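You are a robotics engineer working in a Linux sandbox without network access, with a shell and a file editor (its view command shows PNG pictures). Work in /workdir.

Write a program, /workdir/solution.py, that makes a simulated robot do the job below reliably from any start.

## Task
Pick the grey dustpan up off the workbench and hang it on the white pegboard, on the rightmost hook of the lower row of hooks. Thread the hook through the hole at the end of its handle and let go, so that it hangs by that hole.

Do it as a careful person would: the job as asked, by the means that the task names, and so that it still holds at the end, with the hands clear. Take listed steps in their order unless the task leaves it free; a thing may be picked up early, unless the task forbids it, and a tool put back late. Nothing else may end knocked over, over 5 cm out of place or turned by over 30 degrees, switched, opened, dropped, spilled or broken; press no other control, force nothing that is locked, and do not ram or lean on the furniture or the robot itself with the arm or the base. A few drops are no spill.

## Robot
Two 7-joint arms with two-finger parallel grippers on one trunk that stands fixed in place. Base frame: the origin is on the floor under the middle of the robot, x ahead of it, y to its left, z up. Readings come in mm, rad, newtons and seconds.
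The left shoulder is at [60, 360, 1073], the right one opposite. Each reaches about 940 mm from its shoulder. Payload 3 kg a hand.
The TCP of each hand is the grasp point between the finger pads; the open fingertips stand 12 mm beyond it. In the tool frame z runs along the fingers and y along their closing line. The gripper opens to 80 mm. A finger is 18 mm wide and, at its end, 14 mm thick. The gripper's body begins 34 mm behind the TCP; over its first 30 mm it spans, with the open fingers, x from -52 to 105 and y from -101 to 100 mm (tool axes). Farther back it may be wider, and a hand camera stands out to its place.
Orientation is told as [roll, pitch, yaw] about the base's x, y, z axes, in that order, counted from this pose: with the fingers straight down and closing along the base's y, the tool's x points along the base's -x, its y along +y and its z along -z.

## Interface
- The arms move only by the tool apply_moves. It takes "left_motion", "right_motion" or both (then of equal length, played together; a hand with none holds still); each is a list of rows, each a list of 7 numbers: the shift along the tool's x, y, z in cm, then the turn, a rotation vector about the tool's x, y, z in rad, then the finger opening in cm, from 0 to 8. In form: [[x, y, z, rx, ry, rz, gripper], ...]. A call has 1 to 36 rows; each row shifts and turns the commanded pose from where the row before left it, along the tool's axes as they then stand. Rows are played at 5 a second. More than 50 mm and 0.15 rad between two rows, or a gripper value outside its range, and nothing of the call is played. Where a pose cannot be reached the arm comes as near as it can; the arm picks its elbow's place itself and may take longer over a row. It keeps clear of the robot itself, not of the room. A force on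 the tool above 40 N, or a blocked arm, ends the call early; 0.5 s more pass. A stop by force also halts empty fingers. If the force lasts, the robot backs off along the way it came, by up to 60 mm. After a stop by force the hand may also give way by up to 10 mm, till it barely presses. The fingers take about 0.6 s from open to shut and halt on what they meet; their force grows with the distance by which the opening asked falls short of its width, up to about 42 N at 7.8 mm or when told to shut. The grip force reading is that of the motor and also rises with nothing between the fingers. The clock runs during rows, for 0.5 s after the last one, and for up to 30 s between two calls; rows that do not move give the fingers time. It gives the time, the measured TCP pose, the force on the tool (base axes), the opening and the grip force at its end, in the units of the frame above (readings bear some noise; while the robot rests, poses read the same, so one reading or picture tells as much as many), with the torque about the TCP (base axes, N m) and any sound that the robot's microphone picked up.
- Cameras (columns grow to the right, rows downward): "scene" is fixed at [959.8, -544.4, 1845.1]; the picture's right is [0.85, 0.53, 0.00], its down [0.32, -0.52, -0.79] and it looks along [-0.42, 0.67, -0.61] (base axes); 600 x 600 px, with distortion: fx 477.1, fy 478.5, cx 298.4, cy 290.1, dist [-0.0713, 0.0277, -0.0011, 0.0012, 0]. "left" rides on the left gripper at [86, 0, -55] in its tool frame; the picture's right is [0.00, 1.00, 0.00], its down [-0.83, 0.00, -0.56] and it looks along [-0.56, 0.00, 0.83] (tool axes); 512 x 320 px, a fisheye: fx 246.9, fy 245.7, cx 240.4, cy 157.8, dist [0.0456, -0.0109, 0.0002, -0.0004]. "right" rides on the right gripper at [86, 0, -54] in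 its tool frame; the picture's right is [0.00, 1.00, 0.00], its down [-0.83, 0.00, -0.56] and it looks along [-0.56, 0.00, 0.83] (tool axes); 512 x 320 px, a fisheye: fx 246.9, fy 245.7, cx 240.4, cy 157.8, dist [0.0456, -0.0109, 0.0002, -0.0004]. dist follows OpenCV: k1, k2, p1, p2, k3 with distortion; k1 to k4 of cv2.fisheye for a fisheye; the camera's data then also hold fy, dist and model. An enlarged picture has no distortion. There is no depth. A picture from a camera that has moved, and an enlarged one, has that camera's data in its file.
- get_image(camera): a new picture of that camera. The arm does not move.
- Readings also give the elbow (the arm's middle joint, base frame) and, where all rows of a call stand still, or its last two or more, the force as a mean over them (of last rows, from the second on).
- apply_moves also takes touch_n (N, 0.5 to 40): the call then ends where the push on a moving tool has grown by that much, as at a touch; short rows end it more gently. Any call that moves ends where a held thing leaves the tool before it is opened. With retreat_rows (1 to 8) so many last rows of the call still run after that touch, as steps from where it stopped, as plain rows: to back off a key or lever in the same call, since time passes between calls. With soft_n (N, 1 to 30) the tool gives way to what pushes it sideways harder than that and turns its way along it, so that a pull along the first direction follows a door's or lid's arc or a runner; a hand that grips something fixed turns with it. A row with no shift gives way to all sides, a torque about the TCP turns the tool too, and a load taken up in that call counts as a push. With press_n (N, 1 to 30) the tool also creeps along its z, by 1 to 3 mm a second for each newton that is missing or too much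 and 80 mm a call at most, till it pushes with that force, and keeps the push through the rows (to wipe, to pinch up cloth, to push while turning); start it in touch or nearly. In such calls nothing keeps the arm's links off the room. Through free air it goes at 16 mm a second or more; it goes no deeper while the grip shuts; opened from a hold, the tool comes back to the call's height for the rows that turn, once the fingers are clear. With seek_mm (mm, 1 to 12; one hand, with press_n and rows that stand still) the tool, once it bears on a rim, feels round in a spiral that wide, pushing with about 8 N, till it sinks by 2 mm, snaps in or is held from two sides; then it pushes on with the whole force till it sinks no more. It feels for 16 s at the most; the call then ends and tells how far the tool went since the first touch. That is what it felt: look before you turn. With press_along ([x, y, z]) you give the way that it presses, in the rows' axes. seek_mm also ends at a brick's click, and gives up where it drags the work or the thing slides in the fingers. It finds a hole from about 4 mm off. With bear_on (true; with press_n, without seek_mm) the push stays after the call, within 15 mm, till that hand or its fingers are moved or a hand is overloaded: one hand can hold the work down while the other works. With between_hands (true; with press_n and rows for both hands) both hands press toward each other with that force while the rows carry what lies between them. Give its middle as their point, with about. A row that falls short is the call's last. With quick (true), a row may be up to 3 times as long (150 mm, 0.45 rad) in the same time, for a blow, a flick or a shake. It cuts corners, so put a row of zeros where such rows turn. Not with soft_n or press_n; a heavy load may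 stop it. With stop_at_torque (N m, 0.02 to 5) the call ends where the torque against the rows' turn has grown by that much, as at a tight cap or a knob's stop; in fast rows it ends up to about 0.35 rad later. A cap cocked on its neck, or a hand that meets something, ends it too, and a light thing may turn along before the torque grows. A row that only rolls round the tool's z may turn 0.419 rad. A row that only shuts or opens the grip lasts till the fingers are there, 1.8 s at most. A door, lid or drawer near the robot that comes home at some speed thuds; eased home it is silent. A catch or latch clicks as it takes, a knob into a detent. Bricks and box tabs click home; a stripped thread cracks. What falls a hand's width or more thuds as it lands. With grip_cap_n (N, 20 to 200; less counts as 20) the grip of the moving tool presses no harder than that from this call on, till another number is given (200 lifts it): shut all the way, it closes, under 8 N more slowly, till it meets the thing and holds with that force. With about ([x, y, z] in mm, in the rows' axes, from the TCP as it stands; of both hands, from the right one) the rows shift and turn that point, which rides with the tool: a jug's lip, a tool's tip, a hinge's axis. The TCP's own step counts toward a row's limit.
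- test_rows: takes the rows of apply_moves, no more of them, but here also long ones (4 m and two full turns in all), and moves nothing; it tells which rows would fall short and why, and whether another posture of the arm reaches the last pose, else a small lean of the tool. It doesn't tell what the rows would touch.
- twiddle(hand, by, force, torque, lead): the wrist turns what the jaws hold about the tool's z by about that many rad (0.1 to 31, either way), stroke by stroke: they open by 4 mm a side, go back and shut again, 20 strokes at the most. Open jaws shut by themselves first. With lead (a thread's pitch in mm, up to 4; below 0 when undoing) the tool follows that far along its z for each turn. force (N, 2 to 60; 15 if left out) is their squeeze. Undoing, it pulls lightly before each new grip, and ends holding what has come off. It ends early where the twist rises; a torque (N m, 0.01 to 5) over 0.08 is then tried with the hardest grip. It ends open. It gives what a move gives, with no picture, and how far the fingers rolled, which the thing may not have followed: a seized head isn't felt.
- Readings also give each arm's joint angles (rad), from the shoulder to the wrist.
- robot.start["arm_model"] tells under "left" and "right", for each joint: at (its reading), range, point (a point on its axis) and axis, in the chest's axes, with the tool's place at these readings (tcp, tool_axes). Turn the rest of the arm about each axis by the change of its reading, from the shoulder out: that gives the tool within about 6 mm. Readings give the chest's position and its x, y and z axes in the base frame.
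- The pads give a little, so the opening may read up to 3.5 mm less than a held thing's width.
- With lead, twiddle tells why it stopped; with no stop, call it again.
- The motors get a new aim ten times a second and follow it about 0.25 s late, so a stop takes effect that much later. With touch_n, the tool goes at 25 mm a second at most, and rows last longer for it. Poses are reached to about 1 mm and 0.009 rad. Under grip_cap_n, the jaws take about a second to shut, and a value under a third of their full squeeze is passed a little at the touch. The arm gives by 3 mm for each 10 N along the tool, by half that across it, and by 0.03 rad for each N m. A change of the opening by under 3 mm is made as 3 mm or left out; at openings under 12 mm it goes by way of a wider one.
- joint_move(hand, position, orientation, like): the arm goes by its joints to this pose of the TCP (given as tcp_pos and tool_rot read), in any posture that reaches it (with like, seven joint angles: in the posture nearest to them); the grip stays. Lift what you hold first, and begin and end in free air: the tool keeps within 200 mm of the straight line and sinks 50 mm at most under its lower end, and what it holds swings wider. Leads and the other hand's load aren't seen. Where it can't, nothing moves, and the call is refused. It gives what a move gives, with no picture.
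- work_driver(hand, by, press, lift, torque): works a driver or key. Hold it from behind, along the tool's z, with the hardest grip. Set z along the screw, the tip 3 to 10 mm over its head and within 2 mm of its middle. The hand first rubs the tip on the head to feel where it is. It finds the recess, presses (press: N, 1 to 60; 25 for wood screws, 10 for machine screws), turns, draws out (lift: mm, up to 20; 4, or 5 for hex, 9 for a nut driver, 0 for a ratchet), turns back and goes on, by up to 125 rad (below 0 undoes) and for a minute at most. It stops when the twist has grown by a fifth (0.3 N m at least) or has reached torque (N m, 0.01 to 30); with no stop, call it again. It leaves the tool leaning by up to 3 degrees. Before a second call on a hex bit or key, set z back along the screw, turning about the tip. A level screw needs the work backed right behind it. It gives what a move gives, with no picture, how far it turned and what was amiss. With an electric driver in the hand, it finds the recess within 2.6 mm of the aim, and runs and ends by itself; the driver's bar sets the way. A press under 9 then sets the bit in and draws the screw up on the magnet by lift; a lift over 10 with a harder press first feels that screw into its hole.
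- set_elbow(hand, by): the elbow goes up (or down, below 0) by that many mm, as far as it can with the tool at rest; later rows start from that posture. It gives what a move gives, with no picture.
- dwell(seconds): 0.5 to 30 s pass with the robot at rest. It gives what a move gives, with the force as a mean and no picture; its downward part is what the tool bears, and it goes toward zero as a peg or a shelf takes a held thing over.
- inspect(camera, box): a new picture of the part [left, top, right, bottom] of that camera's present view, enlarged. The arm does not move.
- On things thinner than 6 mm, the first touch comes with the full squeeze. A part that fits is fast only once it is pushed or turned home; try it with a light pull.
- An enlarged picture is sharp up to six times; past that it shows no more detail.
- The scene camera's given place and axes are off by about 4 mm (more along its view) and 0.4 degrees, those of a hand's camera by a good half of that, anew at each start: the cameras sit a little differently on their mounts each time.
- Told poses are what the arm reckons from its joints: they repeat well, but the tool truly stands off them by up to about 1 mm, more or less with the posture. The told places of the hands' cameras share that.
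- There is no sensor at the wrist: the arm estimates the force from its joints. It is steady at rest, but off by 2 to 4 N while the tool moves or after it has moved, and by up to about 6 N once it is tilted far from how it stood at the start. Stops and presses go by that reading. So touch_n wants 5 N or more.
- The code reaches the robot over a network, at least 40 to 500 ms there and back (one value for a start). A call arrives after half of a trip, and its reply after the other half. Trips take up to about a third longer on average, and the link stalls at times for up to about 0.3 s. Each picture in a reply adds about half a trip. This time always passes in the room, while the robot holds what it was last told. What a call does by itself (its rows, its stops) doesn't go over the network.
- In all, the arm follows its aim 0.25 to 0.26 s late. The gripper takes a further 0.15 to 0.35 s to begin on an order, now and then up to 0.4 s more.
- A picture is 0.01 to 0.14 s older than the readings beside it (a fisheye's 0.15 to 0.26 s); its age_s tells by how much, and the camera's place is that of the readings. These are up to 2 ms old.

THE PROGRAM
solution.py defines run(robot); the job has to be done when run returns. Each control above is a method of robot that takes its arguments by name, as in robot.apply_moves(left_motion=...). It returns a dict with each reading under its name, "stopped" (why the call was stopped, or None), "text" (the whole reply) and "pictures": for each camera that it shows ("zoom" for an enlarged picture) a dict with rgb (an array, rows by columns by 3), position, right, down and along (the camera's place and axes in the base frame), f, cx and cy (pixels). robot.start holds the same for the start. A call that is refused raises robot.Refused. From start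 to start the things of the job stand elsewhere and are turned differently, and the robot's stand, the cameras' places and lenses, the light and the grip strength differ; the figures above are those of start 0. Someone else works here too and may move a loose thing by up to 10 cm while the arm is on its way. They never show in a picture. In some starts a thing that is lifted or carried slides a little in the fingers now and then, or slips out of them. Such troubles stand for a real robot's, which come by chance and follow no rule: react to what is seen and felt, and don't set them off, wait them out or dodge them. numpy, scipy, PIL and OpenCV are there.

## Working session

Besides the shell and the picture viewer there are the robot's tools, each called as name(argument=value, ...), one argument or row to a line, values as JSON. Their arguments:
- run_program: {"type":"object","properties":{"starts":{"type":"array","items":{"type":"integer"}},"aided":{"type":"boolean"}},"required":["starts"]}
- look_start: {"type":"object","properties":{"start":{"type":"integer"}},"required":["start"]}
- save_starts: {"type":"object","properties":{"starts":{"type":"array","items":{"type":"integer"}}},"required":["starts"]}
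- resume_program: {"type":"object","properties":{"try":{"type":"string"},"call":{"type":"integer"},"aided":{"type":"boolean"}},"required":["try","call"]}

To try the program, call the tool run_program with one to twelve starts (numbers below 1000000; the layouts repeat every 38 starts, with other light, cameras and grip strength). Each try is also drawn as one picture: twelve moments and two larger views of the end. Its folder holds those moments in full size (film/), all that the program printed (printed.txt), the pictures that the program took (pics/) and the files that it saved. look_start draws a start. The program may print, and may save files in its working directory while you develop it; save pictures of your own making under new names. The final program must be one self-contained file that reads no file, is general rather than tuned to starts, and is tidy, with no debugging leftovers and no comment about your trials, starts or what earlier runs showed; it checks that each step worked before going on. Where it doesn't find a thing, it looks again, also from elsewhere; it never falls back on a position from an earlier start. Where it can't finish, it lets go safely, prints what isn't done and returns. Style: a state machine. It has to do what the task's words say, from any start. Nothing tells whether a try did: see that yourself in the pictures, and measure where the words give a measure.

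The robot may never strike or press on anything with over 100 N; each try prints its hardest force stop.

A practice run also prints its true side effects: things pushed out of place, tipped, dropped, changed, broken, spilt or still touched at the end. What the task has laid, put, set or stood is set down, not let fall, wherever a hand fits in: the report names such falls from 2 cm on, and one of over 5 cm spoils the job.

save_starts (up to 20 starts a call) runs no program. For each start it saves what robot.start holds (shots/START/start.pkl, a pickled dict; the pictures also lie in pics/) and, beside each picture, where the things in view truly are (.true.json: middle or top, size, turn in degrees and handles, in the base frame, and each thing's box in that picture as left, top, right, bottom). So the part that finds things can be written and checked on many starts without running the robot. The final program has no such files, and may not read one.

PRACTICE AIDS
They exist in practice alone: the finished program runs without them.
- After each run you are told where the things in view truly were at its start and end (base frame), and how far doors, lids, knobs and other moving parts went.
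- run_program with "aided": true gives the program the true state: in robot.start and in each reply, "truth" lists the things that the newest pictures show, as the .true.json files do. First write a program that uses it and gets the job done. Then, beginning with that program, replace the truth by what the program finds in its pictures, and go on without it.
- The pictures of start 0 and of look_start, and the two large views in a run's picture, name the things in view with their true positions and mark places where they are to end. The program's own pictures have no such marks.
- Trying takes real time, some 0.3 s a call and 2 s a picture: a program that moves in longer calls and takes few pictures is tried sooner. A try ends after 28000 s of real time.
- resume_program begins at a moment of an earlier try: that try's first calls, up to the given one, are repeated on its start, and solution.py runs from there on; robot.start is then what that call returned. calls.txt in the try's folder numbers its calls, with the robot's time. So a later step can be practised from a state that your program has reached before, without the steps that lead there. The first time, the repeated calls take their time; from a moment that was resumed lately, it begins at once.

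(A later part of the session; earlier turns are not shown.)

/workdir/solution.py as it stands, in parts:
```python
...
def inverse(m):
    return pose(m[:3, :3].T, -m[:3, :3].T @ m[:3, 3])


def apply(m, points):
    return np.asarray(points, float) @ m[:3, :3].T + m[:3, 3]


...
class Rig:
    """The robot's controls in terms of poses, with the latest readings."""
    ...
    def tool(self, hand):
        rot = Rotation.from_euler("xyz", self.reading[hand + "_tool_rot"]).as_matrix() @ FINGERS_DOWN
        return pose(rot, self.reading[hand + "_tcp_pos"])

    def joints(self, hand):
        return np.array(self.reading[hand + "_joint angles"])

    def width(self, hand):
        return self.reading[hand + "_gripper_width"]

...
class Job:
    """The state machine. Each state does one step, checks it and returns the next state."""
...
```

run_program(
  starts=[1,2,5,12,22,34],
)

```text
start 1: the program ran to its end; ended at 131 s after 101 calls; force stops 0; side effects: none; picture: runs/023_start1/film.png
truly, at the start (base frame, mm): dustpan middle [470.0, -2.0, 912.0], turned -99.0 degrees; bottom right pegboard hook top [663.0, 566.0, 1403.0], turned -45.0 degrees; borer feed lever middle [775.0, -50.0, 1298.0], turned to -0.0 degrees (shut 0.0, open 80.0); borer switch middle [692.0, 16.0, 1200.0], turned to -12.0 degrees (shut -12.0, open 12.0)
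truly, at the end (base frame, mm): dustpan middle [666.0, 535.0, 1243.0], turned -108.0 degrees; bottom right pegboard hook top [663.0, 566.0, 1403.0], turned -45.0 degrees; cloth tape reel middle [528.0, 712.0, 1232.0], turned -45.0 degrees
truly, parts that move: borer feed lever turns from 0 (shut) to 80 (open) degrees: -0 at the start, -0 to -0 on the way, -0 at the end; borer switch turns from -12 (shut) to 12 (open) degrees: -12 at the start, -12 to -12 on the way, -12 at the end; borer spindle slides from 0 (shut) to 55 (open) mm: -0 at the start, -0 to -0 on the way, -0 at the end
.07  2.08 -0.49  1.68  0.64] [-0.05 -1.26  0.1   2.12 -0.1   1.53  0.25]
== get_ready 10.7
lever 94.996 left
== choose_hook 18.1
prongs [np.float64(899.6928862803284), np.float64(532.5549856997516)] [[-555.0, -84.0, 287.0], [-335.0, -84.0, 289.0], [-95.0, -84.0, 289.0], [-84.0, -84.0, 487.0], [-74.0, -84.0, 286.0]]
== measure_hook 26.4
bearing -40 20 []
bearing 35 25 []
bearing -15 55 [[ 0.62 -0.58 -0.65  1.99 -1.22  0.69 -2.17]]
bearing 20 45 [[ 0.59 -0.24 -0.45  1.82 -1.48  1.29 -1.6 ]]
bearing -30 40 []
bearing 25 5 []
bearing -25 5 []
hook [0.62 0.53] [ 1.85  1.83  3.19 -0.   -0.3  -1.23  0.97  0.    0.   -0.   -0.11  0.06  0.14  0.11 -0.06 -0.14]
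hook at [ 650.79  537.97 1402.46] [  0.   0. -45.]
== plan 47.4
pick (np.float64(25.0), -75, 14.999999999999998, np.float64(40.66369478848176), np.float64(40.66369478848176), array([ 0.99,  0.  , -0.32,  2.19, -0.26,  1.09, -0.93]), array([ 0.97, -0.55, -0.62,  1.91, -1.26,  1.36, -1.69]))
== reach 47.4
lying [0.76 0.89]
moved (np.float64(4.7945188573842765), np.float64(0.001940078572494829))
== grasp 57.0
lying [0.76 0.87]
moved (np.float64(0.5950202771345872), np.float64(0.00039551567892686203))
== lift 69.8
held 0.7431373590799153
  grip [-75.28   0.42  -9.23] lean 15.017784550335325 hole [ 230.65 -473.13 -207.65] F [-0.21 -2.05 -2.9 ]
== carry 75.3
hang margins 25.0 25.0 [ 0.83 -0.52 -0.55  1.93 -1.2   1.28 -1.69]
== align 83.6
held 0.7955987328338205
  grip [-75.53   0.66  -8.01] lean 14.995636118797723 hole [ -0.01 -67.45  62.59] F [ 0.07 -4.6  -2.5 ]
swing 3.737606747881667
held 0.7856673191265839
  grip [-75.49   0.94  -7.77] lean 14.70130290582453 hole [ -0.85 -19.6   35.86] F [ 1.13 -2.55 -2.1 ]
sight [0.37] [ 0.76 -0.53 -2.02] [-0.08  0.42 -0.17]
  hook moved [ 0.48 -0.12  2.24]
held 0.7754295471432269
  grip [-75.72   0.86  -8.17] lean 14.758333103703988 hole [ -0.75 -15.18  30.51] F [ 0.42 -2.55 -2.8 ]
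sight [0.4] [ 0.1 -0.2  0. ] [ 0.05  0.23 -0.24]
  hook moved [ 0.13 -0.04  0.25]
== insert 90.9
held 0.7695155284375531
  grip [-75.35   0.89  -7.92] lean 14.753846968591487 hole [-0.46 -5.47 13.47] F [-0.78 -2.33 -2.1 ]
== thread 94.5
held 0.6986067554209272
  grip [-75.47   1.54  -8.48] lean 13.873463489544353 hole [-0.51 13.91 -1.16] F [-1.56 -4.81 -4.2 ]
== let_go 103.8
== check 115.1
hanging [0.39 0.42] [ 1.01 51.18 -2.13] [ 0.95 -0.08  0.29]
hanging [0.61 0.67] [-1.2  12.52 -4.04] [ 0.98 -0.07  0.17]
== finish 121.9
Done: the dustpan hangs by its hole on the rightmost hook of the lower row.

start 2: the program ran to its end; ended at 136 s after 100 calls; force stops 0; side effects: none; picture: runs/023_start2/film.png
truly, at the start (base frame, mm): dustpan middle [429.0, -149.0, 912.0], turned -144.0 degrees; bottom right pegboard hook top [627.0, 390.0, 1403.0], turned -45.0 degrees; cloth tape reel middle [493.0, 535.0, 1232.0], turned -45.0 degrees; cork block middle [394.0, 634.0, 1223.0], turned -38.0 degrees; borer switch middle [656.0, -161.0, 1200.0], turned to -12.0 degrees (shut -12.0, open 12.0); masking tape reel middle [302.0, 726.0, 1226.0], turned -45.0 degrees
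truly, at the end (base frame, mm): dustpan middle [629.0, 357.0, 1244.0], turned -110.0 degrees; bottom right pegboard hook top [627.0, 390.0, 1403.0], turned -45.0 degrees; cloth tape reel middle [493.0, 535.0, 1232.0], turned -45.0 degrees; cork block middle [394.0, 634.0, 1223.0], turned -38.0 degrees; masking tape reel middle [302.0, 726.0, 1226.0], turned -45.0 degrees
truly, parts that move: borer switch turns from -12 (shut) to 12 (open) degrees: -12 at the start, -12 to -12 on the way, -12 at the end; borer feed lever turns from 0 (shut) to 80 (open) degrees: -0 at the start, -0 to -0 on the way, -0 at the end; borer spindle slides from 0 (shut) to 55 (open) mm: -0 at the start, -0 to -0 on the way, -0 at the end
0.47  2.6  -0.93  1.02  1.37]
swing stopped: None [ 0.15 -1.12  0.41  2.58 -1.05  1.15  1.45] [-0.02 -1.2   0.47  2.6  -0.93  1.02  1.37]
choose_hook: the left arm found no free way
== choose_hook 29.6
prongs [np.float64(900.3937984117724), np.float64(531.3110690054077)] [[-772.0, -84.0, 278.0], [-557.0, -84.0, 286.0], [-336.0, -84.0, 289.0], [-264.0, -84.0, 468.0], [-72.0, -84.0, 290.0]]
== measure_hook 36.8
bearing -40 20 []
bearing 35 25 []
bearing -15 55 [[ 0.91 -0.64 -0.45  2.04 -1.36  1.12 -1.9 ]]
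bearing 20 45 [[ 0.9  -0.18 -0.36  1.75 -1.44  1.67 -1.54]]
bearing -30 40 []
bearing 25 5 []
bearing -25 5 []
hook [0.62 0.63] [-1.36  0.68  2.42  0.01  0.68  1.11 -0.66  0.    0.   -0.    0.14 -0.03 -0.02 -0.14  0.03  0.02]
hook at [ 616.17  362.07 1403.45] [  0.     0.   -44.77]
== plan 59.9
pick (np.float64(25.0), -75, 14.999999999999998, np.float64(13.09179390674667), np.float64(13.09179390674667), array([ 0.8 ,  0.31,  0.09,  1.82, -0.34,  1.03, -1.46]), array([ 0.78, -0.28, -0.21,  1.62, -0.79,  1.64, -1.68]))
== reach 59.9
lying [0.71 0.87]
moved (np.float64(3.9875397125010816), np.float64(0.011832931240966446))
== grasp 68.7
lying [0.69 0.82]
moved (np.float64(0.868003818203212), np.float64(0.001797946075385063))
== lift 81.3
held 0.7824791063390257
  grip [-74.83   0.43  -7.62] lean 14.369032774597489 hole [ 251.22 -358.95 -337.27] F [-2.05 -0.91 -3.6 ]
== carry 85.1
hang margins 25.0 25.0 [ 0.65 -0.27 -0.12  1.62 -0.75  1.62 -1.7 ]
== align 91.2
held 0.7858524781629
  grip [-74.5    1.17  -7.54] lean 14.347464969809039 hole [  0.16 -68.51  63.34] F [-1.2   0.64 -3.4 ]
swing 3.0
held 0.8009216904038896
  grip [-74.67   1.04  -7.17] lean 14.3573765328671 hole [  0.28 -20.17  36.82] F [-0.78  0.5  -1.4 ]
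sight [0.39] [-0.2 -0.5  0. ] [-0.05  0.07  0.09]
  hook moved [-0.32  0.38 -0.06]
held 0.8077578487796575
  grip [-74.69   1.21  -7.46] lean 14.286437403070224 hole [  0.23 -16.52  31.23] F [-2.26  1.   -2.3 ]
sight [0.42] [ 0.1 -0.5 -0. ] [-0.1   0.18  0.29]
  hook moved [-0.04  0.36 -0.24]
== insert 100.7
held 0.8111623611081874
  grip [-74.56   1.16  -7.4 ] lean 14.205524150289008 hole [ 0.48 -6.67 14.16] F [-1.62  1.92 -2.1 ]
== thread 104.9
held 0.7519563657303074
  grip [-74.58   1.33  -7.71] lean 14.390795105500885 hole [ 1.14 13.34 -0.03] F [-0.14 -0.71 -1.9 ]
== let_go 114.5
== check 126.5
hanging [0.58 0.65] [ 0.63  9.1  -1.1 ] [ 0.98 -0.08  0.17]
== finish 127.7
Done: the dustpan hangs by its hole on the rightmost hook of the lower row.

start 5: the program ran to its end; ended at 118 s after 93 calls; force stops 0; side effects: none; picture: runs/023_start5/film.png
truly, at the start (base frame, mm): dustpan middle [511.0, -99.0, 912.0], turned 173.0 degrees; bottom right pegboard hook top [663.0, 566.0, 1403.0], turned -45.0 degrees; borer feed lever middle [775.0, -50.0, 1298.0], turned to -0.0 degrees (shut 0.0, open 80.0); borer switch middle [692.0, 16.0, 1200.0], turned to -12.0 degrees (shut -12.0, open 12.0)
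truly, at the end (base frame, mm): dustpan middle [665.0, 535.0, 1243.0], turned -110.0 degrees; bottom right pegboard hook top [663.0, 566.0, 1403.0], turned -45.0 degrees; cloth tape reel middle [528.0, 712.0, 1232.0], turned -45.0 degrees
truly, parts that move: borer feed lever turns from 0 (shut) to 80 (open) degrees: -0 at the start, -0 to -0 on the way, -0 at the end; borer switch turns from -12 (shut) to 12 (open) degrees: -12 at the start, -12 to -12 on the way, -12 at the end; borer spindle slides from 0 (shut) to 55 (open) mm: -0 at the start, -0 to -0 on the way, -0 at the end
 it found no way there; nothing moved [ 0.05 -0.79  0.01  1.79 -0.1   1.77  0.16] [ 0.   -1.06  0.06  2.12 -0.17  1.33  0.29]
== get_ready 8.5
lever 74.16799999999999 left
== choose_hook 15.9
prongs [np.float64(898.3246869998293), np.float64(532.0364232293048)] [[-555.0, -84.0, 285.0], [-335.0, -84.0, 289.0], [-259.0, -84.0, 470.0], [-95.0, -84.0, 290.0], [-72.0, -84.0, 290.0]]
== measure_hook 23.3
bearing -40 20 []
bearing 35 25 []
bearing -15 55 [[ 0.63 -0.57 -0.65  1.98 -1.22  0.7  -2.17]]
bearing 20 45 [[ 0.59 -0.24 -0.45  1.81 -1.48  1.29 -1.6 ]]
bearing -30 40 []
bearing 25 5 []
bearing -25 5 []
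hook [0.64 0.59] [-1.67  1.29  1.66  0.    1.37 -0.34  0.79  0.    0.   -0.    0.04  0.15  0.05 -0.04 -0.15 -0.04]
hook at [ 649.58  536.87 1402.63] [  0.   0. -45.]
== plan 43.4
pick (np.float64(25.0), -75, 14.999999999999998, np.float64(49.33982464519641), np.float64(49.33982464519641), array([ 0.54,  0.45,  0.25,  1.67, -0.35,  0.85, -2.31]), array([ 0.65, -0.49, -0.44,  2.01, -1.29,  1.15, -1.62]))
== reach 43.4
lying [0.74 0.84]
moved (np.float64(4.935612878867972), np.float64(0.007867749658791686))
== grasp 54.3
lying [0.75 0.82]
moved (np.float64(0.5117486457091232), np.float64(0.001073578834261428))
== lift 66.6
held 0.7686350509047417
  grip [-73.88   0.2   -9.61] lean 14.697336296891732 hole [ 353.57 -546.21 -178.69] F [-0.14 -1.13 -5.4 ]
== carry 72.7
hang margins 25.0 25.0 [ 0.51 -0.46 -0.36  2.01 -1.25  1.09 -1.62]
== align 79.1
held 0.8033351114314314
  grip [-74.39  -0.45  -9.01] lean 14.641183764166808 hole [  0.71 -68.21  62.62] F [-0.71  0.42 -5.3 ]
swing 14.999999999999998
held 0.8057812648728312
  grip [-74.27  -0.53  -9.08] lean 14.704307821899514 hole [ -1.68 -23.6   34.27] F [-0.42 -0.14 -6.2 ]
sight [0.39] [-0.62 -1.54  2.11] [ 0.28  0.33 -1.18]
  hook moved [-0.51  1.39 -0.51]
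held 0.8249390907361949
  grip [-74.47  -0.25  -9.23] lean 14.72092101301624 hole [ -2.45 -18.4   29.  ] F [-1.2   0.07 -5.8 ]
sight [0.49] [-0.2  0.1 -0. ] [ 0.14  0.07 -0.51]
  hook moved [-0.07 -0.35  0.41]
== insert 86.8
held 0.7927416467171619
  grip [-74.7   -0.34  -8.67] lean 13.85177362884615 hole [-1.35 -6.91 14.36] F [ 0.78 -2.33 -6.2 ]
== thread 90.4
held 0.7054009509940331
  grip [-74.74   0.09  -9.26] lean 12.15469091027936 hole [-1.66 11.39  0.67] F [-2.12  0.71 -6.7 ]
== let_go 98.4
== check 109.3
hanging [0.58 0.65] [ 1.31  9.31 -1.05] [ 0.98 -0.08  0.17]
== finish 110.4
Done: the dustpan hangs by its hole on the rightmost hook of the lower row.

start 12: the program ran to its end; ended at 137 s after 100 calls; force stops 0; side effects: none; picture: runs/023_start12/film.png
truly, at the start (base frame, mm): dustpan middle [440.0, -260.0, 912.0], turned -174.0 degrees; bottom right pegboard hook top [819.0, -69.0, 1403.0], turned -90.0 degrees; borer switch middle [450.0, -478.0, 1200.0], turned to -12.0 degrees (shut -12.0, open 12.0); borer feed lever middle [463.0, -583.0, 1298.0], turned to -0.0 degrees (shut 0.0, open 80.0)
truly, at the end (base frame, mm): dustpan middle [797.0, -93.0, 1244.0], turned -151.0 degrees; bottom right pegboard hook top [819.0, -69.0, 1403.0], turned -90.0 degrees; borer feed lever middle [463.0, -583.0, 1298.0], turned to -0.0 degrees (shut 0.0, open 80.0); borer switch middle [450.0, -478.0, 1200.0], turned to -12.0 degrees (shut -12.0, open 12.0); borer spindle middle [500.0, -500.0, 1110.0], slid to -0.0 (shut 0.0, open 55.0)
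truly, parts that move: borer switch turns from -12 (shut) to 12 (open) degrees: -12 at the start, -12 to -12 on the way, -12 at the end; borer feed lever turns from 0 (shut) to 80 (open) degrees: -0 at the start, -0 to -0 on the way, -0 at the end; first aid cabinet door turns from 0 (shut) to 105 (open) degrees: 0 at the start, 0 to 0 on the way, 0 at the end; forty millimetre screws drawer slides from 0 (shut) to 125 (open) mm: 0 at the start, 0 to 0 on the way, 0 at the end; borer spindle slides from 0 (shut) to 55 (open) mm: -0 at the start, -0 to -0 on the way, -0 at the end
.33, 0.27]), array([0.27, 0.33, 0.26])]
== seek_board 0.0
== get_ready 9.2
lever 132.08 right
== choose_hook 17.8
prongs [np.float64(901.4264557964779), np.float64(533.0172729045253)] [[-558.0, -84.0, 290.0], [-336.0, -84.0, 291.0], [-258.0, -84.0, 471.0], [-96.0, -84.0, 291.0], [-90.0, -84.0, 480.0], [-73.0, -84.0, 292.0]]
== measure_hook 27.7
bearing -40 20 []
bearing 35 25 []
bearing -15 55 [[ 0.26  0.35  0.42  1.08 -1.16  1.03 -2.02]]
bearing 20 45 [[-0.49  0.18  0.87  1.59 -0.72  0.06 -2.55]]
bearing -30 40 []
bearing 25 5 []
bearing -25 5 []
hook [0.69 0.71] [-1.74 -1.59 -0.65 -0.01 -0.41  0.2  -0.32 -0.    0.   -0.   -0.04 -0.07  0.1   0.04  0.07 -0.1 ]
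hook at [ 790.62  -79.38 1401.62] [ -0.    -0.   -90.45]
== plan 49.8
pick (np.float64(25.0), -75, 14.999999999999998, np.float64(21.876830724337292), np.float64(21.876830724337292), array([ 1.14, -0.39, -0.92,  2.56, -0.59,  0.63, -2.57]), array([ 0.88,  0.03, -0.41,  1.4 , -0.3 ,  1.04, -2.82]))
== reach 49.8
lying [0.79 0.89]
moved (np.float64(1.7491770020740727), np.float64(0.004467722254914386))
== grasp 61.3
lying [0.78 0.86]
moved (np.float64(0.26060415121819647), np.float64(0.0007849012202701914))
== lift 73.2
held 0.7672127854735343
  grip [-74.9   -1.18  -8.39] lean 15.086823755616237 hole [ 169.1  -236.79 -291.57] F [ 1.3  -0.29 -4.5 ]
== carry 77.6
hang margins 25.0 25.0 [ 0.88  0.03 -0.41  1.4  -0.29  1.03 -2.83]
== align 86.8
held 0.790254070823869
  grip [-75.05  -0.6   -7.99] lean 14.847332231764502 hole [  0.8  -68.49  63.12] F [ 0.62 -2.4  -1.4 ]
swing 3.0
held 0.8003725835383207
  grip [-74.81  -0.86  -8.03] lean 14.827875818271735 hole [ -0.1  -20.68  36.25] F [ 1.52 -2.89 -3.6 ]
sight [0.45] [ 0.4  0.7 -0. ] [-0.    0.11  0.03]
  hook moved [ 0.55 -0.71 -0.1 ]
held 0.7910054685872348
  grip [-75.09  -0.7   -7.97] lean 14.81428093127194 hole [ -0.54 -16.38  30.65] F [ 0.82 -2.29 -1.8 ]
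sight [0.46] [-0.2 -0.5 -0. ] [ 0.12  0.42 -0.17]
  hook moved [-0.11  0.03  0.17]
== insert 95.8
held 0.8010720169189848
  grip [-74.98  -1.07  -8.42] lean 14.868923686973543 hole [-1.33 -6.77 13.72] F [ 1.61 -1.59 -1.7 ]
== thread 99.4
held 0.7569505370346687
  grip [-74.91  -1.3   -9.  ] lean 14.913081647978792 hole [-0.1  12.49 -0.51] F [-0.67 -4.01 -1.6 ]
== let_go 108.9
== check 120.5
hanging [0.42 0.43] [ 1.08 61.68 -4.89] [ 0.94 -0.09  0.32]
hanging [0.67 0.67] [-1.29  7.47 -0.26] [ 0.98 -0.08  0.16]
== finish 128.1
Done: the dustpan hangs by its hole on the rightmost hook of the lower row.

start 22: the program ran to its end; ended at 287 s after 187 calls; force stops 0; side effects: none; picture: runs/023_start22/film.png
truly, at the start (base frame, mm): dustpan middle [496.0, -110.0, 912.0], turned -54.0 degrees; bottom right pegboard hook top [698.0, 460.0, 1403.0], turned -45.0 degrees; cloth tape reel middle [563.0, 606.0, 1232.0], turned -45.0 degrees; cork block middle [464.0, 705.0, 1223.0], turned -38.0 degrees
truly, at the end (base frame, mm): dustpan middle [698.0, 427.0, 1244.0], turned -110.0 degrees; bottom right pegboard hook top [698.0, 460.0, 1403.0], turned -45.0 degrees; cloth tape reel middle [563.0, 606.0, 1232.0], turned -45.0 degrees; cork block middle [464.0, 705.0, 1223.0], turned -38.0 degrees
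truly, parts that move: borer switch turns from -12 (shut) to 12 (open) degrees: -12 at the start, -12 to -12 on the way, -12 at the end; borer spindle slides from 0 (shut) to 55 (open) mm: -0 at the start, -0 to -0 on the way, -0 at the end; borer feed lever turns from 0 (shut) to 80 (open) degrees: -0 at the start, -0 to -0 on the way, -0 at the end
 38.28] F [-0.98  1.42 -3.7 ]
sight [0.28] [ 0.1  1.9 -0. ] [ 0.15 -0.3  -0.05]
  hook moved [ 0.57 -1.51  0.  ]
held 0.7935672048849471
  grip [-73.68  -0.36 -10.58] lean 6.452927462323136 hole [ -1.02 -13.4   30.93] F [ 1.07  1.9  -2.7 ]
sight [0.24] [-0.5 -0.5  0. ] [ 0.34 -0.16  0.23]
align: the hook does not show past the handle
== back_out 139.1
== put_back 143.6
stopped: stopped in row 2 (left hand): the force on the tool changed by as much as was asked; the commanded pose now lies on the row's line, as far along as the tool got 195.97168139305398 0.5336444988630473
stopped: None 73.61372154700521 0.0019999999999999055
== seek_pan 171.1
[array([0.59, 0.51, 0.77]), array([0.33, 0.22, 0.28])]
== plan 172.4
pick (np.float64(25.0), -75, 14.999999999999998, np.float64(40.440966632007715), np.float64(40.440966632007715), array([ 0.96, -0.05, -0.06,  2.24,  0.07,  1.2 ,  0.23]), array([ 0.65, -0.26, -0.29,  1.76, -1.02,  1.31, -1.65]))
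== reach 172.4
lying [0.6  0.78]
moved (np.float64(6.542051522884442), np.float64(0.000658354751165541))
== grasp 190.0
lying [0.62 0.72]
moved (np.float64(0.8292751904090815), np.float64(0.0014635239202946575))
== lift 203.9
held 0.7621490691834255
  grip [-75.09  -0.37  -9.81] lean 14.56208530485059 hole [ 106.76 -547.56 -207.9 ] F [ 1.68 -2.7  -1.6 ]
== carry 209.8
hang margins 25.0 25.0 [ 0.64 -0.26 -0.3   1.77 -1.03  1.29 -1.64]
== align 232.4
held 0.7690631936210222
  grip [-74.29  -0.47  -9.45] lean 14.564237393323605 hole [ -0.27 -68.31  62.34] F [ 0.08  1.34 -1.6 ]
swing 4.657092404005409
held 0.7780740966083336
  grip [-74.42  -0.1   -9.2 ] lean 14.446047434180741 hole [  0.43 -19.86  35.59] F [-0.57 -0.7  -3.2 ]
sight [0.36] [ 0.21  0.38 -2.01] [0.04 0.14 0.1 ]
  hook moved [ 0.2  -0.79  1.82]
held 0.7767484354796964
  grip [-74.47  -0.16  -9.58] lean 14.450414498355563 hole [  0.25 -16.38  29.82] F [ 1.06 -0.78 -1.4 ]
sight [0.37] [-0.2 -0.2  0. ] [ 0.17  0.32 -0.15]
  hook moved [-0.01 -0.15  0.12]
== insert 241.3
held 0.7638801197425396
  grip [-74.43   0.06  -9.09] lean 14.282026104271896 hole [ 0.14 -5.95 12.74] F [-0.06  1.63 -1.2 ]
== thread 245.8
held 0.7045505640984925
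  grip [-74.32  -0.17 -10.22] lean 15.208318767535424 hole [-0.6  14.14 -0.42] F [ 0.79  2.33 -1.1 ]
== let_go 255.7
== check 268.0
hanging [0.4 0.4] [-0.41 49.43 -1.36] [ 0.95 -0.09  0.29]
hanging [0.63 0.68] [-2.45  9.06 -1.83] [ 0.98 -0.09  0.17]
== finish 276.9
Done: the dustpan hangs by its hole on the rightmost hook of the lower row.

start 34: the program ran to its end; ended at 543 s after 345 calls; force stops 0; side effects: none; picture: runs/023_start34/film.png
truly, at the start (base frame, mm): dustpan middle [532.0, 4.0, 912.0], turned -41.0 degrees; bottom right pegboard hook top [769.0, 602.0, 1403.0], turned -45.0 degrees
truly, at the end (base frame, mm): dustpan middle [546.0, -5.0, 912.0], turned -41.0 degrees; bottom right pegboard hook top [769.0, 602.0, 1403.0], turned -45.0 degrees; borer switch middle [798.0, 51.0, 1200.0], turned to -12.0 degrees (shut -12.0, open 12.0); borer spindle middle [849.0, 71.0, 1110.0], slid to -0.0 (shut 0.0, open 55.0)
truly, parts that move: borer switch turns from -12 (shut) to 12 (open) degrees: -12 at the start, -12 to -12 on the way, -12 at the end; borer spindle slides from 0 (shut) to 55 (open) mm: -0 at the start, -0 to -0 on the way, -0 at the end; borer feed lever turns from 0 (shut) to 80 (open) degrees: -0 at the start, -0 to -0 on the way, -0 at the end
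248464))
== grasp 365.0
lying [0.63 0.76]
moved (np.float64(0.34606680202309187), np.float64(0.001950241072650689))
== lift 376.8
held 0.7501349734141348
  grip [-74.42  -0.52 -10.26] lean 15.61329286893662 hole [ 167.16 -569.42 -262.48] F [-0.07  0.49 -2.1 ]
== carry 381.9
hang margins 25.0 25.0 [ 0.5  -0.03 -0.53  1.47 -0.65  1.16 -2.06]
== align 399.1
held 0.5706501673538139
  grip [-72.84  -1.29  -6.01] lean -8.485412978184444 hole [  2.64 -90.91  78.81] F [-0.07  0.78 -1.4 ]
align: the dustpan has tipped too far in the fingers
== put_back 400.2
== seek_pan 432.9
[array([0.62, 0.72, 0.7 ]), array([0.25, 0.26, 0.41])]
== plan 434.0
pick (np.float64(25.0), -75, 14.999999999999998, np.float64(28.251652881240144), np.float64(28.251652881240144), array([ 0.85,  0.14, -0.21,  2.01,  0.01,  1.26, -0.07]), array([ 0.48, -0.02, -0.51,  1.44, -0.61,  1.18, -2.09]))
== reach 434.0
lying [0.63 0.81]
moved (np.float64(1.2297149646585825), np.float64(0.009105258776781974))
== grasp 443.6
lying [0.64 0.75]
moved (np.float64(0.5751613059647122), np.float64(0.0020838174480916844))
== lift 455.7
lift: the dustpan slipped out of the fingers
== recover 457.3
== seek_pan 467.2
[array([0.64, 0.77, 0.71])]
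== plan 468.3
pick (np.float64(25.0), -75, 14.999999999999998, np.float64(28.251652881240144), np.float64(28.251652881240144), array([ 0.85,  0.14, -0.21,  2.  ,  0.01,  1.26, -0.07]), array([ 0.48, -0.02, -0.51,  1.44, -0.61,  1.18, -2.09]))
== reach 468.3
lying [0.64 0.83]
moved (np.float64(0.3498918796865336), np.float64(0.008382721373416412))
== grasp 477.1
lying [0.64 0.77]
moved (np.float64(0.3354950569367386), np.float64(0.0022776352218086956))
== lift 489.0
held 0.7767891258625316
  grip [-74.82  -0.83  -8.61] lean 15.356161037880689 hole [ 167.48 -569.96 -262.26] F [-3.06  3.73 -2.7 ]
== carry 494.1
hang margins 25.0 25.0 [ 0.44 -0.02 -0.47  1.46 -0.63  1.17 -2.07]
== align 508.4
held 0.6134700774651383
  grip [-73.12  -1.49 -12.11] lean -8.80213812445347 hole [  3.21 -95.29  84.42] F [-1.49  1.05  0.6 ]
align: the dustpan has tipped too far in the fingers
== put_back 509.5
stopped: stopped in row 25 (left hand): the force on the tool changed by as much as was asked; the commanded pose now lies on the row's line, as far along as the tool got 6.545849040187597 0.012730217716907372
== seek_pan 541.6
[array([0.63, 0.74, 0.7 ]), array([0.28, 0.26, 0.39])]
== give_up 542.7
Not done: the dustpan is not hung on its hook, as the dustpan has tipped too far in the fingers.
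```

```bash
cd /workdir && sed 's/np.float64//g; s/\(\.[0-9][0-9]\)[0-9]*/\1/g' runs/023_start34/printed.txt | grep -v '^bearing\|^lying\|^moved\|^\[array' | cut -c1-170 | head -90; echo ......; sed 's/np.float64//g; s/\(\.[0-9][0-9]\)[0-9]*/\1/g' runs/023_start22/printed.txt | grep -v '^bearing\|^lying\|^moved\|^\[array' | cut -c1-170 | head -70
```

```text
== survey 0.0
drill 0.65
== seek_board 0.0
swing stopped: None [ 0.54 -1.2   0.07  2.08 -0.49  1.68  0.65] [ 0.03 -1.25  0.1   2.11 -0.16  1.54  0.31]
== get_ready 11.1
lever 120.90 left
== choose_hook 18.1
prongs [(901.04), (532.96)] [[-771.0, -84.0, 278.0], [-557.0, -84.0, 286.0], [-334.0, -84.0, 287.0], [-258.0, -84.0, 468.0], [-96.0, -84.0, 290.0], [-89.0, -84.0, 482.0],
== measure_hook 26.6
hook [0.64 0.57] [-0.44 -1.65  0.23 -0.   -0.9   1.25 -1.36  0.   -0.   -0.    0.08 -0.2   0.   -0.08  0.2  -0.  ]
hook at [ 758.04  572.45 1402.65] [  0.     0.   -45.28]
== plan 49.5
pick ((25.0), -75, 14.99, (28.25), (28.25), array([ 0.84,  0.1 , -0.2 ,  2.06,  0.  ,  1.24, -0.08]), array([ 0.5 , -0.02, -0.53,  1.44, -0.61,  1.18, -2.09]))
== reach 49.5
== grasp 59.4
== lift 71.7
lift: the dustpan slipped out of the fingers
== recover 74.1
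== seek_pan 83.6
== plan 84.7
pick ((25.0), -75, 14.99, (28.25), (28.25), array([ 0.87,  0.11, -0.22,  2.04,  0.01,  1.25, -0.06]), array([ 0.5 , -0.02, -0.53,  1.44, -0.61,  1.18, -2.09]))
== reach 84.7
== grasp 95.6
== lift 107.4
held 0.77
  grip [-75.21  -0.81  -9.6 ] lean 15.28 hole [ 156.96 -572.5  -263.11] F [-0.08  1.63 -3.4 ]
== carry 112.3
hang margins 25.0 25.0 [ 0.48 -0.03 -0.51  1.46 -0.63  1.16 -2.07]
== align 127.3
held 0.45
  grip [-74.65  -0.35  -7.07] lean -16.68 hole [   4.81 -101.07   85.92] F [-1.14  1.55 -0.8 ]
align: the dustpan has tipped too far in the fingers
== put_back 128.5
== seek_pan 162.6
== plan 163.7
pick ((25.0), -75, 14.99, (28.25), (28.25), array([ 0.75,  0.12, -0.11,  2.04, -0.  ,  1.25, -0.06]), array([ 0.37, -0.02, -0.4 ,  1.44, -0.61,  1.18, -2.09]))
== reach 163.7
== grasp 174.6
== lift 186.7
held 0.77
  grip [-74.92  -0.76  -8.3 ] lean 15.29 hole [ 158.6  -572.46 -262.79] F [-0.79  3.32 -1.3 ]
== carry 191.8
hang margins 25.0 25.0 [ 0.38 -0.02 -0.41  1.45 -0.62  1.17 -2.07]
== align 207.7
held 0.60
  grip [-73.04  -1.03  -6.02] lean -8.52 hole [  1.61 -91.67  80.95] F [-0.78 -0.07  0.7 ]
align: the dustpan has tipped too far in the fingers
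== put_back 208.8
== seek_pan 241.2
== plan 242.4
pick ((25.0), -75, 14.99, (28.25), (28.25), array([ 0.85,  0.12, -0.21,  2.04,  0.01,  1.25, -0.07]), array([ 0.48, -0.02, -0.5 ,  1.44, -0.61,  1.18, -2.09]))
== reach 242.4
== grasp 254.1
== lift 266.0
held 0.75
  grip [-74.52  -0.74  -8.77] lean 15.51 hole [ 158.65 -571.54 -263.46] F [-0.28 -0.   -1.6 ]
== carry 270.9
hang margins 25.0 25.0 [ 0.43 -0.03 -0.46  1.46 -0.63  1.16 -2.07]
== align 287.2
held 0.33
align: the handle's hole is not in view
== put_back 288.3
stopped: stopped in row 25 (left hand): the force on the tool changed by as much as was asked; the commanded pose now lies on the row's line, as far along as the tool got
== seek_pan 320.6
== plan 321.7
pick ((25.0), -75, 14.99, (28.25), (28.25), array([ 0.9 ,  0.11, -0.26,  2.05,  0.01,  1.25, -0.07]), array([ 0.5 , -0.02, -0.53,  1.44, -0.61,  1.18, -2.09]))
== reach 321.7
== grasp 329.9
== lift 341.3
lift: the dustpan slipped out of the fingers
== recover 344.3
== seek_pan 354.2
== plan 355.3
pick ((25.0), -75, 14.99, (28.25), (28.25), array([ 0.97,  0.15, -0.33,  2.01,  0.03,  1.26, -0.08]), array([ 0.62, -0.02, -0.64,  1.44, -0.62,  1.19, -2.08]))
== reach 355.3
== grasp 365.0
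== lift 376.8
held 0.75
  grip [-74.42  -0.52 -10.26] lean 15.61 hole [ 167.16 -569.42 -262.48] F [-0.07  0.49 -2.1 ]
== carry 381.9
hang margins 25.0 25.0 [ 0.5  -0.03 -0.53  1.47 -0.65  1.16 -2.06]
== align 399.1
held 0.57
  grip [-72.84  -1.29  -6.01] lean -8.48 hole [  2.64 -90.91  78.81] F [-0.07  0.78 -1.4 ]
align: the dustpan has tipped too far in the fingers
== put_back 400.2
== seek_pan 432.9
== plan 434.0
pick ((25.0), -75, 14.99, (28.25), (28.25), array([ 0.85,  0.14, -0.21,  2.01,  0.01,  1.26, -0.07]), array([ 0.48, -0.02, -0.51,  1.44, -0.61,  1.18, -2.09]))
== reach 434.0
......
== survey 0.0
drill 0.80
== seek_board 0.0
refused it found no way there; nothing moved [ 0.04 -0.79  0.01  1.79 -0.1   1.77  0.16] [-0.   -1.06  0.06  2.11 -0.17  1.33  0.29]
== get_ready 10.2
lever 95.50 left
== choose_hook 21.1
prongs [(900.90), (536.81)] [[-767.0, -84.0, 278.0], [-744.0, -84.0, 273.0], [-555.0, -84.0, 287.0], [-335.0, -84.0, 290.0], [-259.0, -84.0, 470.0], [-95.0, -84.0, 292.0]
== measure_hook 30.7
hook [0.59 0.65] [-0.58 -2.59 -2.84  0.01 -0.76  1.92 -1.92  0.    0.   -0.    0.14 -0.23 -0.08 -0.14  0.23  0.08]
hook at [ 685.37  433.59 1399.93] [  0.     0.   -44.69]
== plan 57.1
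pick ((25.0), -75, 5.0, (30.44), (40.44), array([ 0.84,  0.12, -0.02,  2.04, -0.01,  1.07, -0.12]), array([ 0.61, -0.22, -0.31,  1.65, -0.77,  1.35, -1.8 ]))
== reach 57.1
== grasp 69.9
== lift 84.5
held 0.70
  grip [-74.2   -0.18 -10.71] lean 6.91 hole [ 165.12 -506.   -250.43] F [-0.86 -1.55 -3.3 ]
== carry 89.8
hang margins 25.0 25.0 [ 0.61 -0.21 -0.29  1.67 -0.88  1.36 -1.74]
== align 109.8
held 0.74
  grip [-73.2   -0.35 -10.54] lean 6.83 hole [  0.35 -69.18  62.42] F [-0.27  1.7  -2.1 ]
swing 5.70
held 0.77
  grip [-73.25  -0.3  -10.48] lean 6.58 hole [ -0.14 -16.66  38.12] F [-0.43 -0.7  -2.  ]
sight [0.25] [ 0.1  2.5 -0. ] [ 0.18 -0.73 -0.35]
align: the hook does not show past the handle
== back_out 115.7
== align 119.7
held 0.76
  grip [-73.34  -0.32 -10.97] lean 6.69 hole [ -0.12 -69.08  62.45] F [ 0.29  1.98 -1.9 ]
swing 5.76
held 0.77
  grip [-73.21  -0.31 -10.59] lean 6.60 hole [  0.1  -16.69  37.29] F [ 0.28 -0.14 -2.6 ]
sight [0.18] [ 0.1  3.1 -0. ] [-0.1   0.    0.11]
align: the hook does not show past the handle
== back_out 125.7
== align 129.8
held 0.76
  grip [-73.18  -0.13 -10.71] lean 6.58 hole [ -0.03 -69.27  62.41] F [ 1.08  3.03 -1.  ]
swing 5.77
held 0.78
  grip [-73.28  -0.1  -10.61] lean 6.34 hole [  0.24 -17.4   38.28] F [-0.98  1.42 -3.7 ]
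sight [0.28] [ 0.1  1.9 -0. ] [ 0.15 -0.3  -0.05]
  hook moved [ 0.57 -1.51  0.  ]
held 0.79
  grip [-73.68  -0.36 -10.58] lean 6.45 hole [ -1.02 -13.4   30.93] F [ 1.07  1.9  -2.7 ]
sight [0.24] [-0.5 -0.5  0. ] [ 0.34 -0.16  0.23]
align: the hook does not show past the handle
== back_out 139.1
== put_back 143.6
stopped: stopped in row 2 (left hand): the force on the tool changed by as much as was asked; the commanded pose now lies on the row's line, as far along as the tool got 
stopped: None 73.61 0.00
== seek_pan 171.1
== plan 172.4
pick ((25.0), -75, 14.99, (40.44), (40.44), array([ 0.96, -0.05, -0.06,  2.24,  0.07,  1.2 ,  0.23]), array([ 0.65, -0.26, -0.29,  1.76, -1.02,  1.31, -1.65]))
== reach 172.4
== grasp 190.0
== lift 203.9
held 0.76
  grip [-75.09  -0.37  -9.81] lean 14.56 hole [ 106.76 -547.56 -207.9 ] F [ 1.68 -2.7  -1.6 ]
== carry 209.8
hang margins 25.0 25.0 [ 0.64 -0.26 -0.3   1.77 -1.03  1.29 -1.64]
== align 232.4
held 0.76
  grip [-74.29  -0.47  -9.45] lean 14.56 hole [ -0.27 -68.31  62.34] F [ 0.08  1.34 -1.6 ]
swing 4.65
held 0.77
  grip [-74.42  -0.1   -9.2 ] lean 14.44 hole [  0.43 -19.86  35.59] F [-0.57 -0.7  -3.2 ]
```

View /workdir/runs/023_start34/film.png

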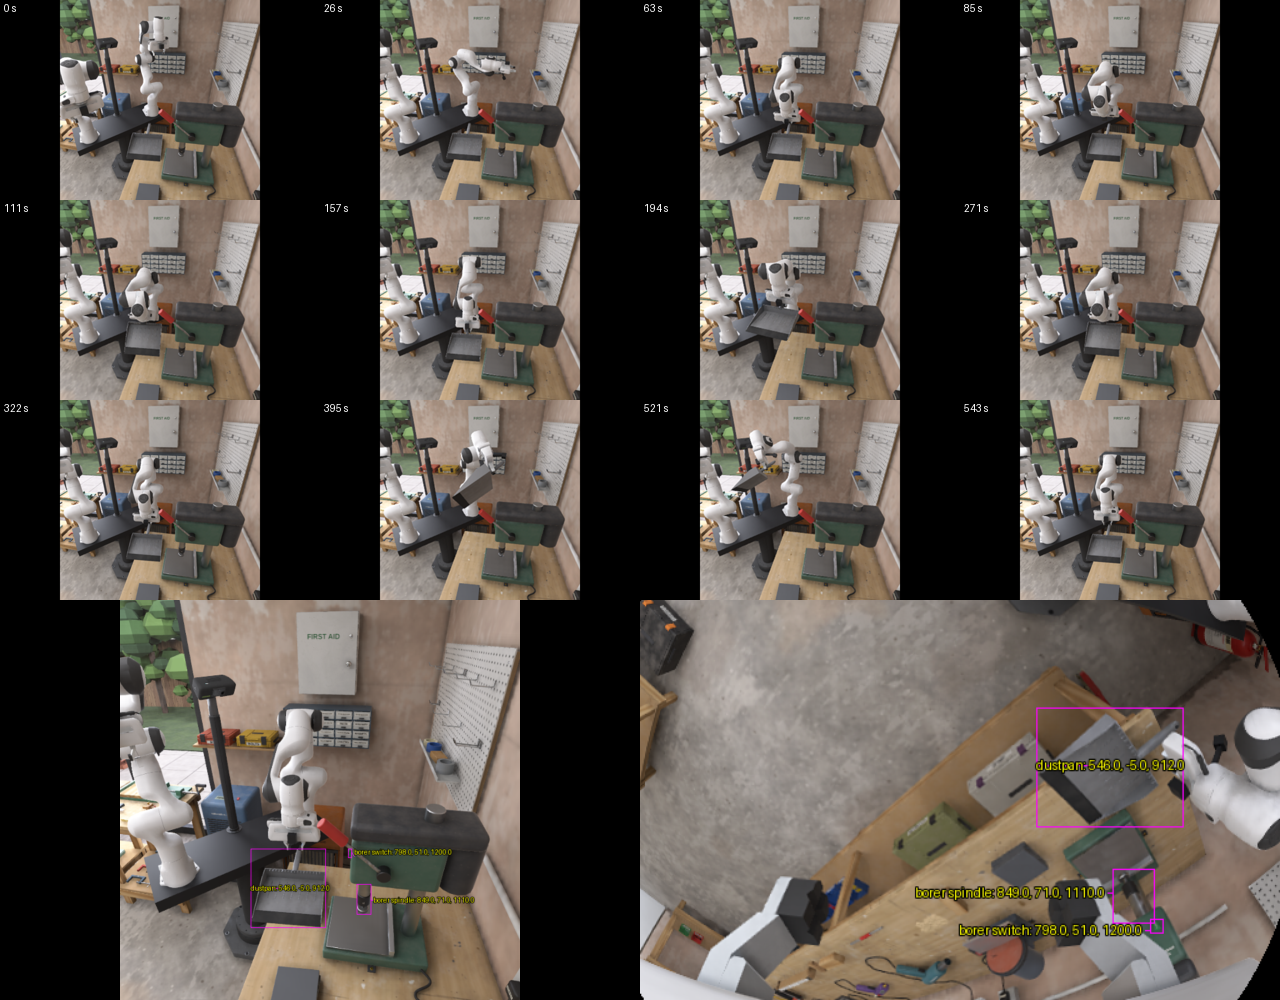

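```bash
cd /workdir && cat > dev/head.py <<'E'


def dev(*parts):
    import re
    text = " ".join(str(p) for p in parts)
    text = re.sub(r"np\.float\d+|array|[(),\n]", " ", text)
    text = re.sub(r" +", " ", re.sub(r"(\.\d\d)\d+", r"\1", text))
    with open("log.txt", "a") as f:
        f.write(text + "\n")
E
cat > dev/build.sh <<'E'
#!/bin/bash
# build.sh [final | extra.py ...]
cd /workdir
if [ "$1" = final ]; then cat src/*.py | grep -v '# DEV' > solution.py
else { cat src/*.py | sed -E '/# DEV/ s/\bprint\(/dev(/' | sed -E 's/^( *)print\((f?".*)\)$/\1print(\2); dev(\2)/'; cat dev/head.py; for f in "$@"; do cat $f; done; } > solution.py; fi
python3 -c "import solution" && rm -rf __pycache__
E
chmod +x dev/build.sh
cat > dev/x_watch.py <<'E'

_note = Rig.note
def _watch(self, reading):
    _note(self, reading)
    if self.holder and not getattr(self, "busy", False):
        self.busy = True
        job = JOB[0]; hand = self.holder
        t = [t for t in self.robot.get_image(camera=hand).get("truth", []) if t["name"] == "dustpan"]
        exp = self.tool(hand) @ job.held
        if t:
            c = apply(inverse(exp), t[0]["centre"])
            dev("   watch", reading["time_s"], "tcp", self.tool(hand)[:3, 3].round(), "up", exp[2, :3], "pivot", np.degrees(np.arctan2(-c[2] - 8, -c[0] - 75)) - 8.3, c, reading[hand + "_gripper_force"], self.width(hand), self.joints(hand))
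        self.busy = False
Rig.note = _watch
JOB = []
def run(robot):
    global MOST_VISITS
    MOST_VISITS = 4
    np.set_printoptions(precision=2, suppress=True, linewidth=170)
    JOB.append(Job(robot)); JOB[0].run()
E
dev/build.sh dev/x_watch.py
```

```text
(no output)
```

run_program(
  starts=[34],
  aided=true,
)

```text
start 34: the program ran to its end; ended at 141 s after 117 calls; force stops 0; side effects: none; picture: runs/024_start34/film.png
truly, at the start (base frame, mm): dustpan middle [532.0, 4.0, 912.0], turned -41.0 degrees; bottom right pegboard hook top [769.0, 602.0, 1403.0], turned -45.0 degrees
truly, at the end (base frame, mm): dustpan middle [772.0, 570.0, 1243.0], turned -110.0 degrees; bottom right pegboard hook top [769.0, 602.0, 1403.0], turned -45.0 degrees
truly, parts that move: borer switch turns from -12 (shut) to 12 (open) degrees: -12 at the start, -12 to -12 on the way, -12 at the end; borer spindle slides from 0 (shut) to 55 (open) mm: -0 at the start, -0 to -0 on the way, -0 at the end; borer feed lever turns from 0 (shut) to 80 (open) degrees: -0 at the start, -0 to -0 on the way, -0 at the end
Done: the dustpan hangs by its hole on the rightmost hook of the lower row.
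```

```bash
cd /workdir && sed -n '/== grasp/,$p' runs/024_start34/log.txt | grep -v '^lying\|^moved\|^\[\|^pick\|== reach\|== plan\|== seek\|== grasp' | cut -c1-190 | head -70
```

```text
== lift 72.8
 watch 76.6 tcp [ 505. 24. 1092.] up [ 0.46 -0. 0.89] pivot -1.48 [-155.91 -1.47 -17.66] 34.4 22.1 [ 0.8 0.58 -0.2 1.19 0.03 2.12 -0.12]
 watch 77.9 tcp [ 505. 24. 1093.] up [ 0.45 -0. 0.89] pivot -1.43 [-156.64 -1.89 -17.83] 33.7 22.1 [ 0.8 0.56 -0.2 1.2 0.03 2.11 -0.11]
held 0.76
 grip [-75.5 -0.63 -9.9 ] lean 15.00 hole [ 149.22 -571.09 -267.16] F [-1.35 1.62 -1.4 ]
== carry 77.9
hang margins 25.0 25.0 [ 0.5 -0.02 -0.53 1.44 -0.6 1.19 -2.09]
 watch 80.6 tcp [ 564. -12. 1204.] up [ 0.02 -0.01 1. ] pivot 0.36 [-156.12 -2. -20.36] 33.4 22.1 [ 0.77 0.49 -0.16 1.01 -0.02 1.92 -0.31]
 watch 82.0 tcp [ 595. -27. 1354.] up [-0.36 -0.2 0.91] pivot 21.13 [-147.32 -3.29 -48.81] 33.9 22.1 [ 0.75 0.42 -0.13 0.79 -0.07 1.74 -0.51]
 watch 83.3 tcp [ 585. -12. 1525.] up [-0.57 -0.5 0.65] pivot 29.13 [-138.81 -2.72 -56.86] 33.4 22.1 [ 0.73 0.32 -0.11 0.66 -0.12 1.51 -0.7 ]
 watch 85.4 tcp [ 576. 41. 1616.] up [-0.55 -0.67 0.49] pivot 32.14 [-137.83 -1.4 -61.55] 34.0 22.1 [ 0.64 0.21 -0.09 0.66 -0.04 1.36 -0.96]
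 watch 86.8 tcp [ 546. 102. 1705.] up [-0.43 -0.85 0.3 ] pivot 30.88 [-138.68 -1.94 -59.91] 34.3 22.1 [ 0.55 0.07 -0.09 0.74 0.05 1.17 -1.22]
 watch 88.9 tcp [ 618. 33. 1601.] up [-0.25 -0.86 0.44] pivot 31.35 [-138.39 -0.97 -60.55] 33.7 22.1 [ 0.57 0.11 -0.05 0.99 0.01 0.98 -1.43]
 watch 90.4 tcp [ 658. -32. 1473.] up [-0.06 -0.82 0.58] pivot 32.85 [-137.62 0.65 -62.74] 33.7 22.1 [ 0.58 0.15 0. 1.25 -0.03 0.77 -1.64]
 watch 92.6 tcp [ 717. 204. 1440.] up [ 0.31 -0.52 0.79] pivot 31.95 [-138.57 0.78 -61.83] 34.0 22.1 [ 0.42 0.07 -0.13 1.34 -0.33 0.98 -1.85]
 watch 94.0 tcp [ 679. 471. 1421.] up [ 0.49 -0.11 0.87] pivot 20.41 [-149.05 1.22 -48.57] 34.1 22.1 [ 0.24 -0.01 -0.27 1.44 -0.59 1.19 -2.09]
== align 94.0
 watch 95.3 tcp [ 679. 470. 1420.] up [ 0.49 -0.11 0.87] pivot 20.34 [-148.87 1.36 -48.35] 33.8 22.1 [ 0.24 -0.01 -0.27 1.44 -0.59 1.19 -2.09]
held 0.73
 grip [-74.1 -0.11 -8.31] lean -3.54 hole [ 1.98 -87. 77.73] F [ 0.5 -0.07 -0.9 ]
swing 3.0
 watch 100.8 tcp [ 718. 513. 1400.] up [ 0.45 -0.09 0.89] pivot 0.76 [-155.77 2.27 -20.88] 34.4 22.1 [ 0.02 0.42 -0.31 0.75 -0.08 1.62 -2.43]
 watch 102.1 tcp [ 718. 513. 1401.] up [ 0.45 -0.09 0.89] pivot 1.04 [-155.8 2.42 -21.3 ] 34.0 22.1 [ 0.02 0.42 -0.31 0.75 -0.08 1.62 -2.43]
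held 0.65
 grip [-73.94 -0.11 -7.92] lean -3.62 hole [ -1.27 -10.35 38.6 ] F [ 0.28 -0.28 0.1 ]
sight [0.35] [-0.5 0.4 0. ] [-0.07 -0.2 0.32]
 hook moved [-0.49 -0.34 -0.33]
 watch 104.4 tcp [ 718. 514. 1394.] up [ 0.45 -0.09 0.89] pivot 1.15 [-155.56 2.74 -21.42] 33.3 22.1 [ 0.03 0.39 -0.31 0.82 -0.09 1.58 -2.42]
 watch 105.7 tcp [ 718. 514. 1394.] up [ 0.45 -0.09 0.89] pivot 1.27 [-155.48 2.73 -21.57] 34.4 22.1 [ 0.03 0.39 -0.31 0.81 -0.09 1.58 -2.42]
held 0.64
 grip [-73.99 0.03 -7.87] lean -4.16 hole [-1.16 -9.91 32.87] F [-0.58 2.54 1.8 ]
sight [0.38] [ 0.1 0.4 -0. ] [-0.16 0.4 -0.01]
 hook moved [ 0.06 -0.78 0.16]
== insert 105.7
 watch 109.3 tcp [ 720. 515. 1376.] up [ 0.45 -0.09 0.89] pivot 0.85 [-156.31 2.42 -21.1 ] 33.3 22.1 [ 0.04 0.36 -0.3 0.92 -0.1 1.53 -2.41]
 watch 110.6 tcp [ 720. 515. 1376.] up [ 0.45 -0.09 0.89] pivot 0.51 [-156.17 2.54 -20.59] 34.2 22.1 [ 0.04 0.36 -0.3 0.92 -0.1 1.53 -2.41]
held 0.63
 grip [-73.67 0.28 -7.63] lean -4.24 hole [-0.24 -5.72 13.27] F [-0.86 1.27 0.1 ]
== thread 110.6
 watch 120.3 tcp [ 773. 567. 1330.] up [ 0.96 -0.2 0.2 ] pivot 0.55 [-156.09 4.3 -20.63] 34.2 22.1 [ 0.16 0.17 -0.46 1.61 -1.26 0.46 -1.49]
 watch 121.6 tcp [ 773. 567. 1330.] up [ 0.96 -0.2 0.2 ] pivot 0.50 [-155.91 4.21 -20.54] 34.0 22.1 [ 0.16 0.17 -0.46 1.61 -1.26 0.46 -1.49]
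held 0.60
 grip [-74. -0.01 -8.33] lean -4.56 hole [-0.1 13.99 0.19] F [-0.79 1.34 -0.7 ]
== let_go 121.6
== check 133.3
hanging [0.62 0.79] [ 2.2 17.91 -1.86] [ 0.98 -0.07 0.18]
== finish 134.5
Done: the dustpan hangs by its hole on the rightmost hook of the lower row.
```

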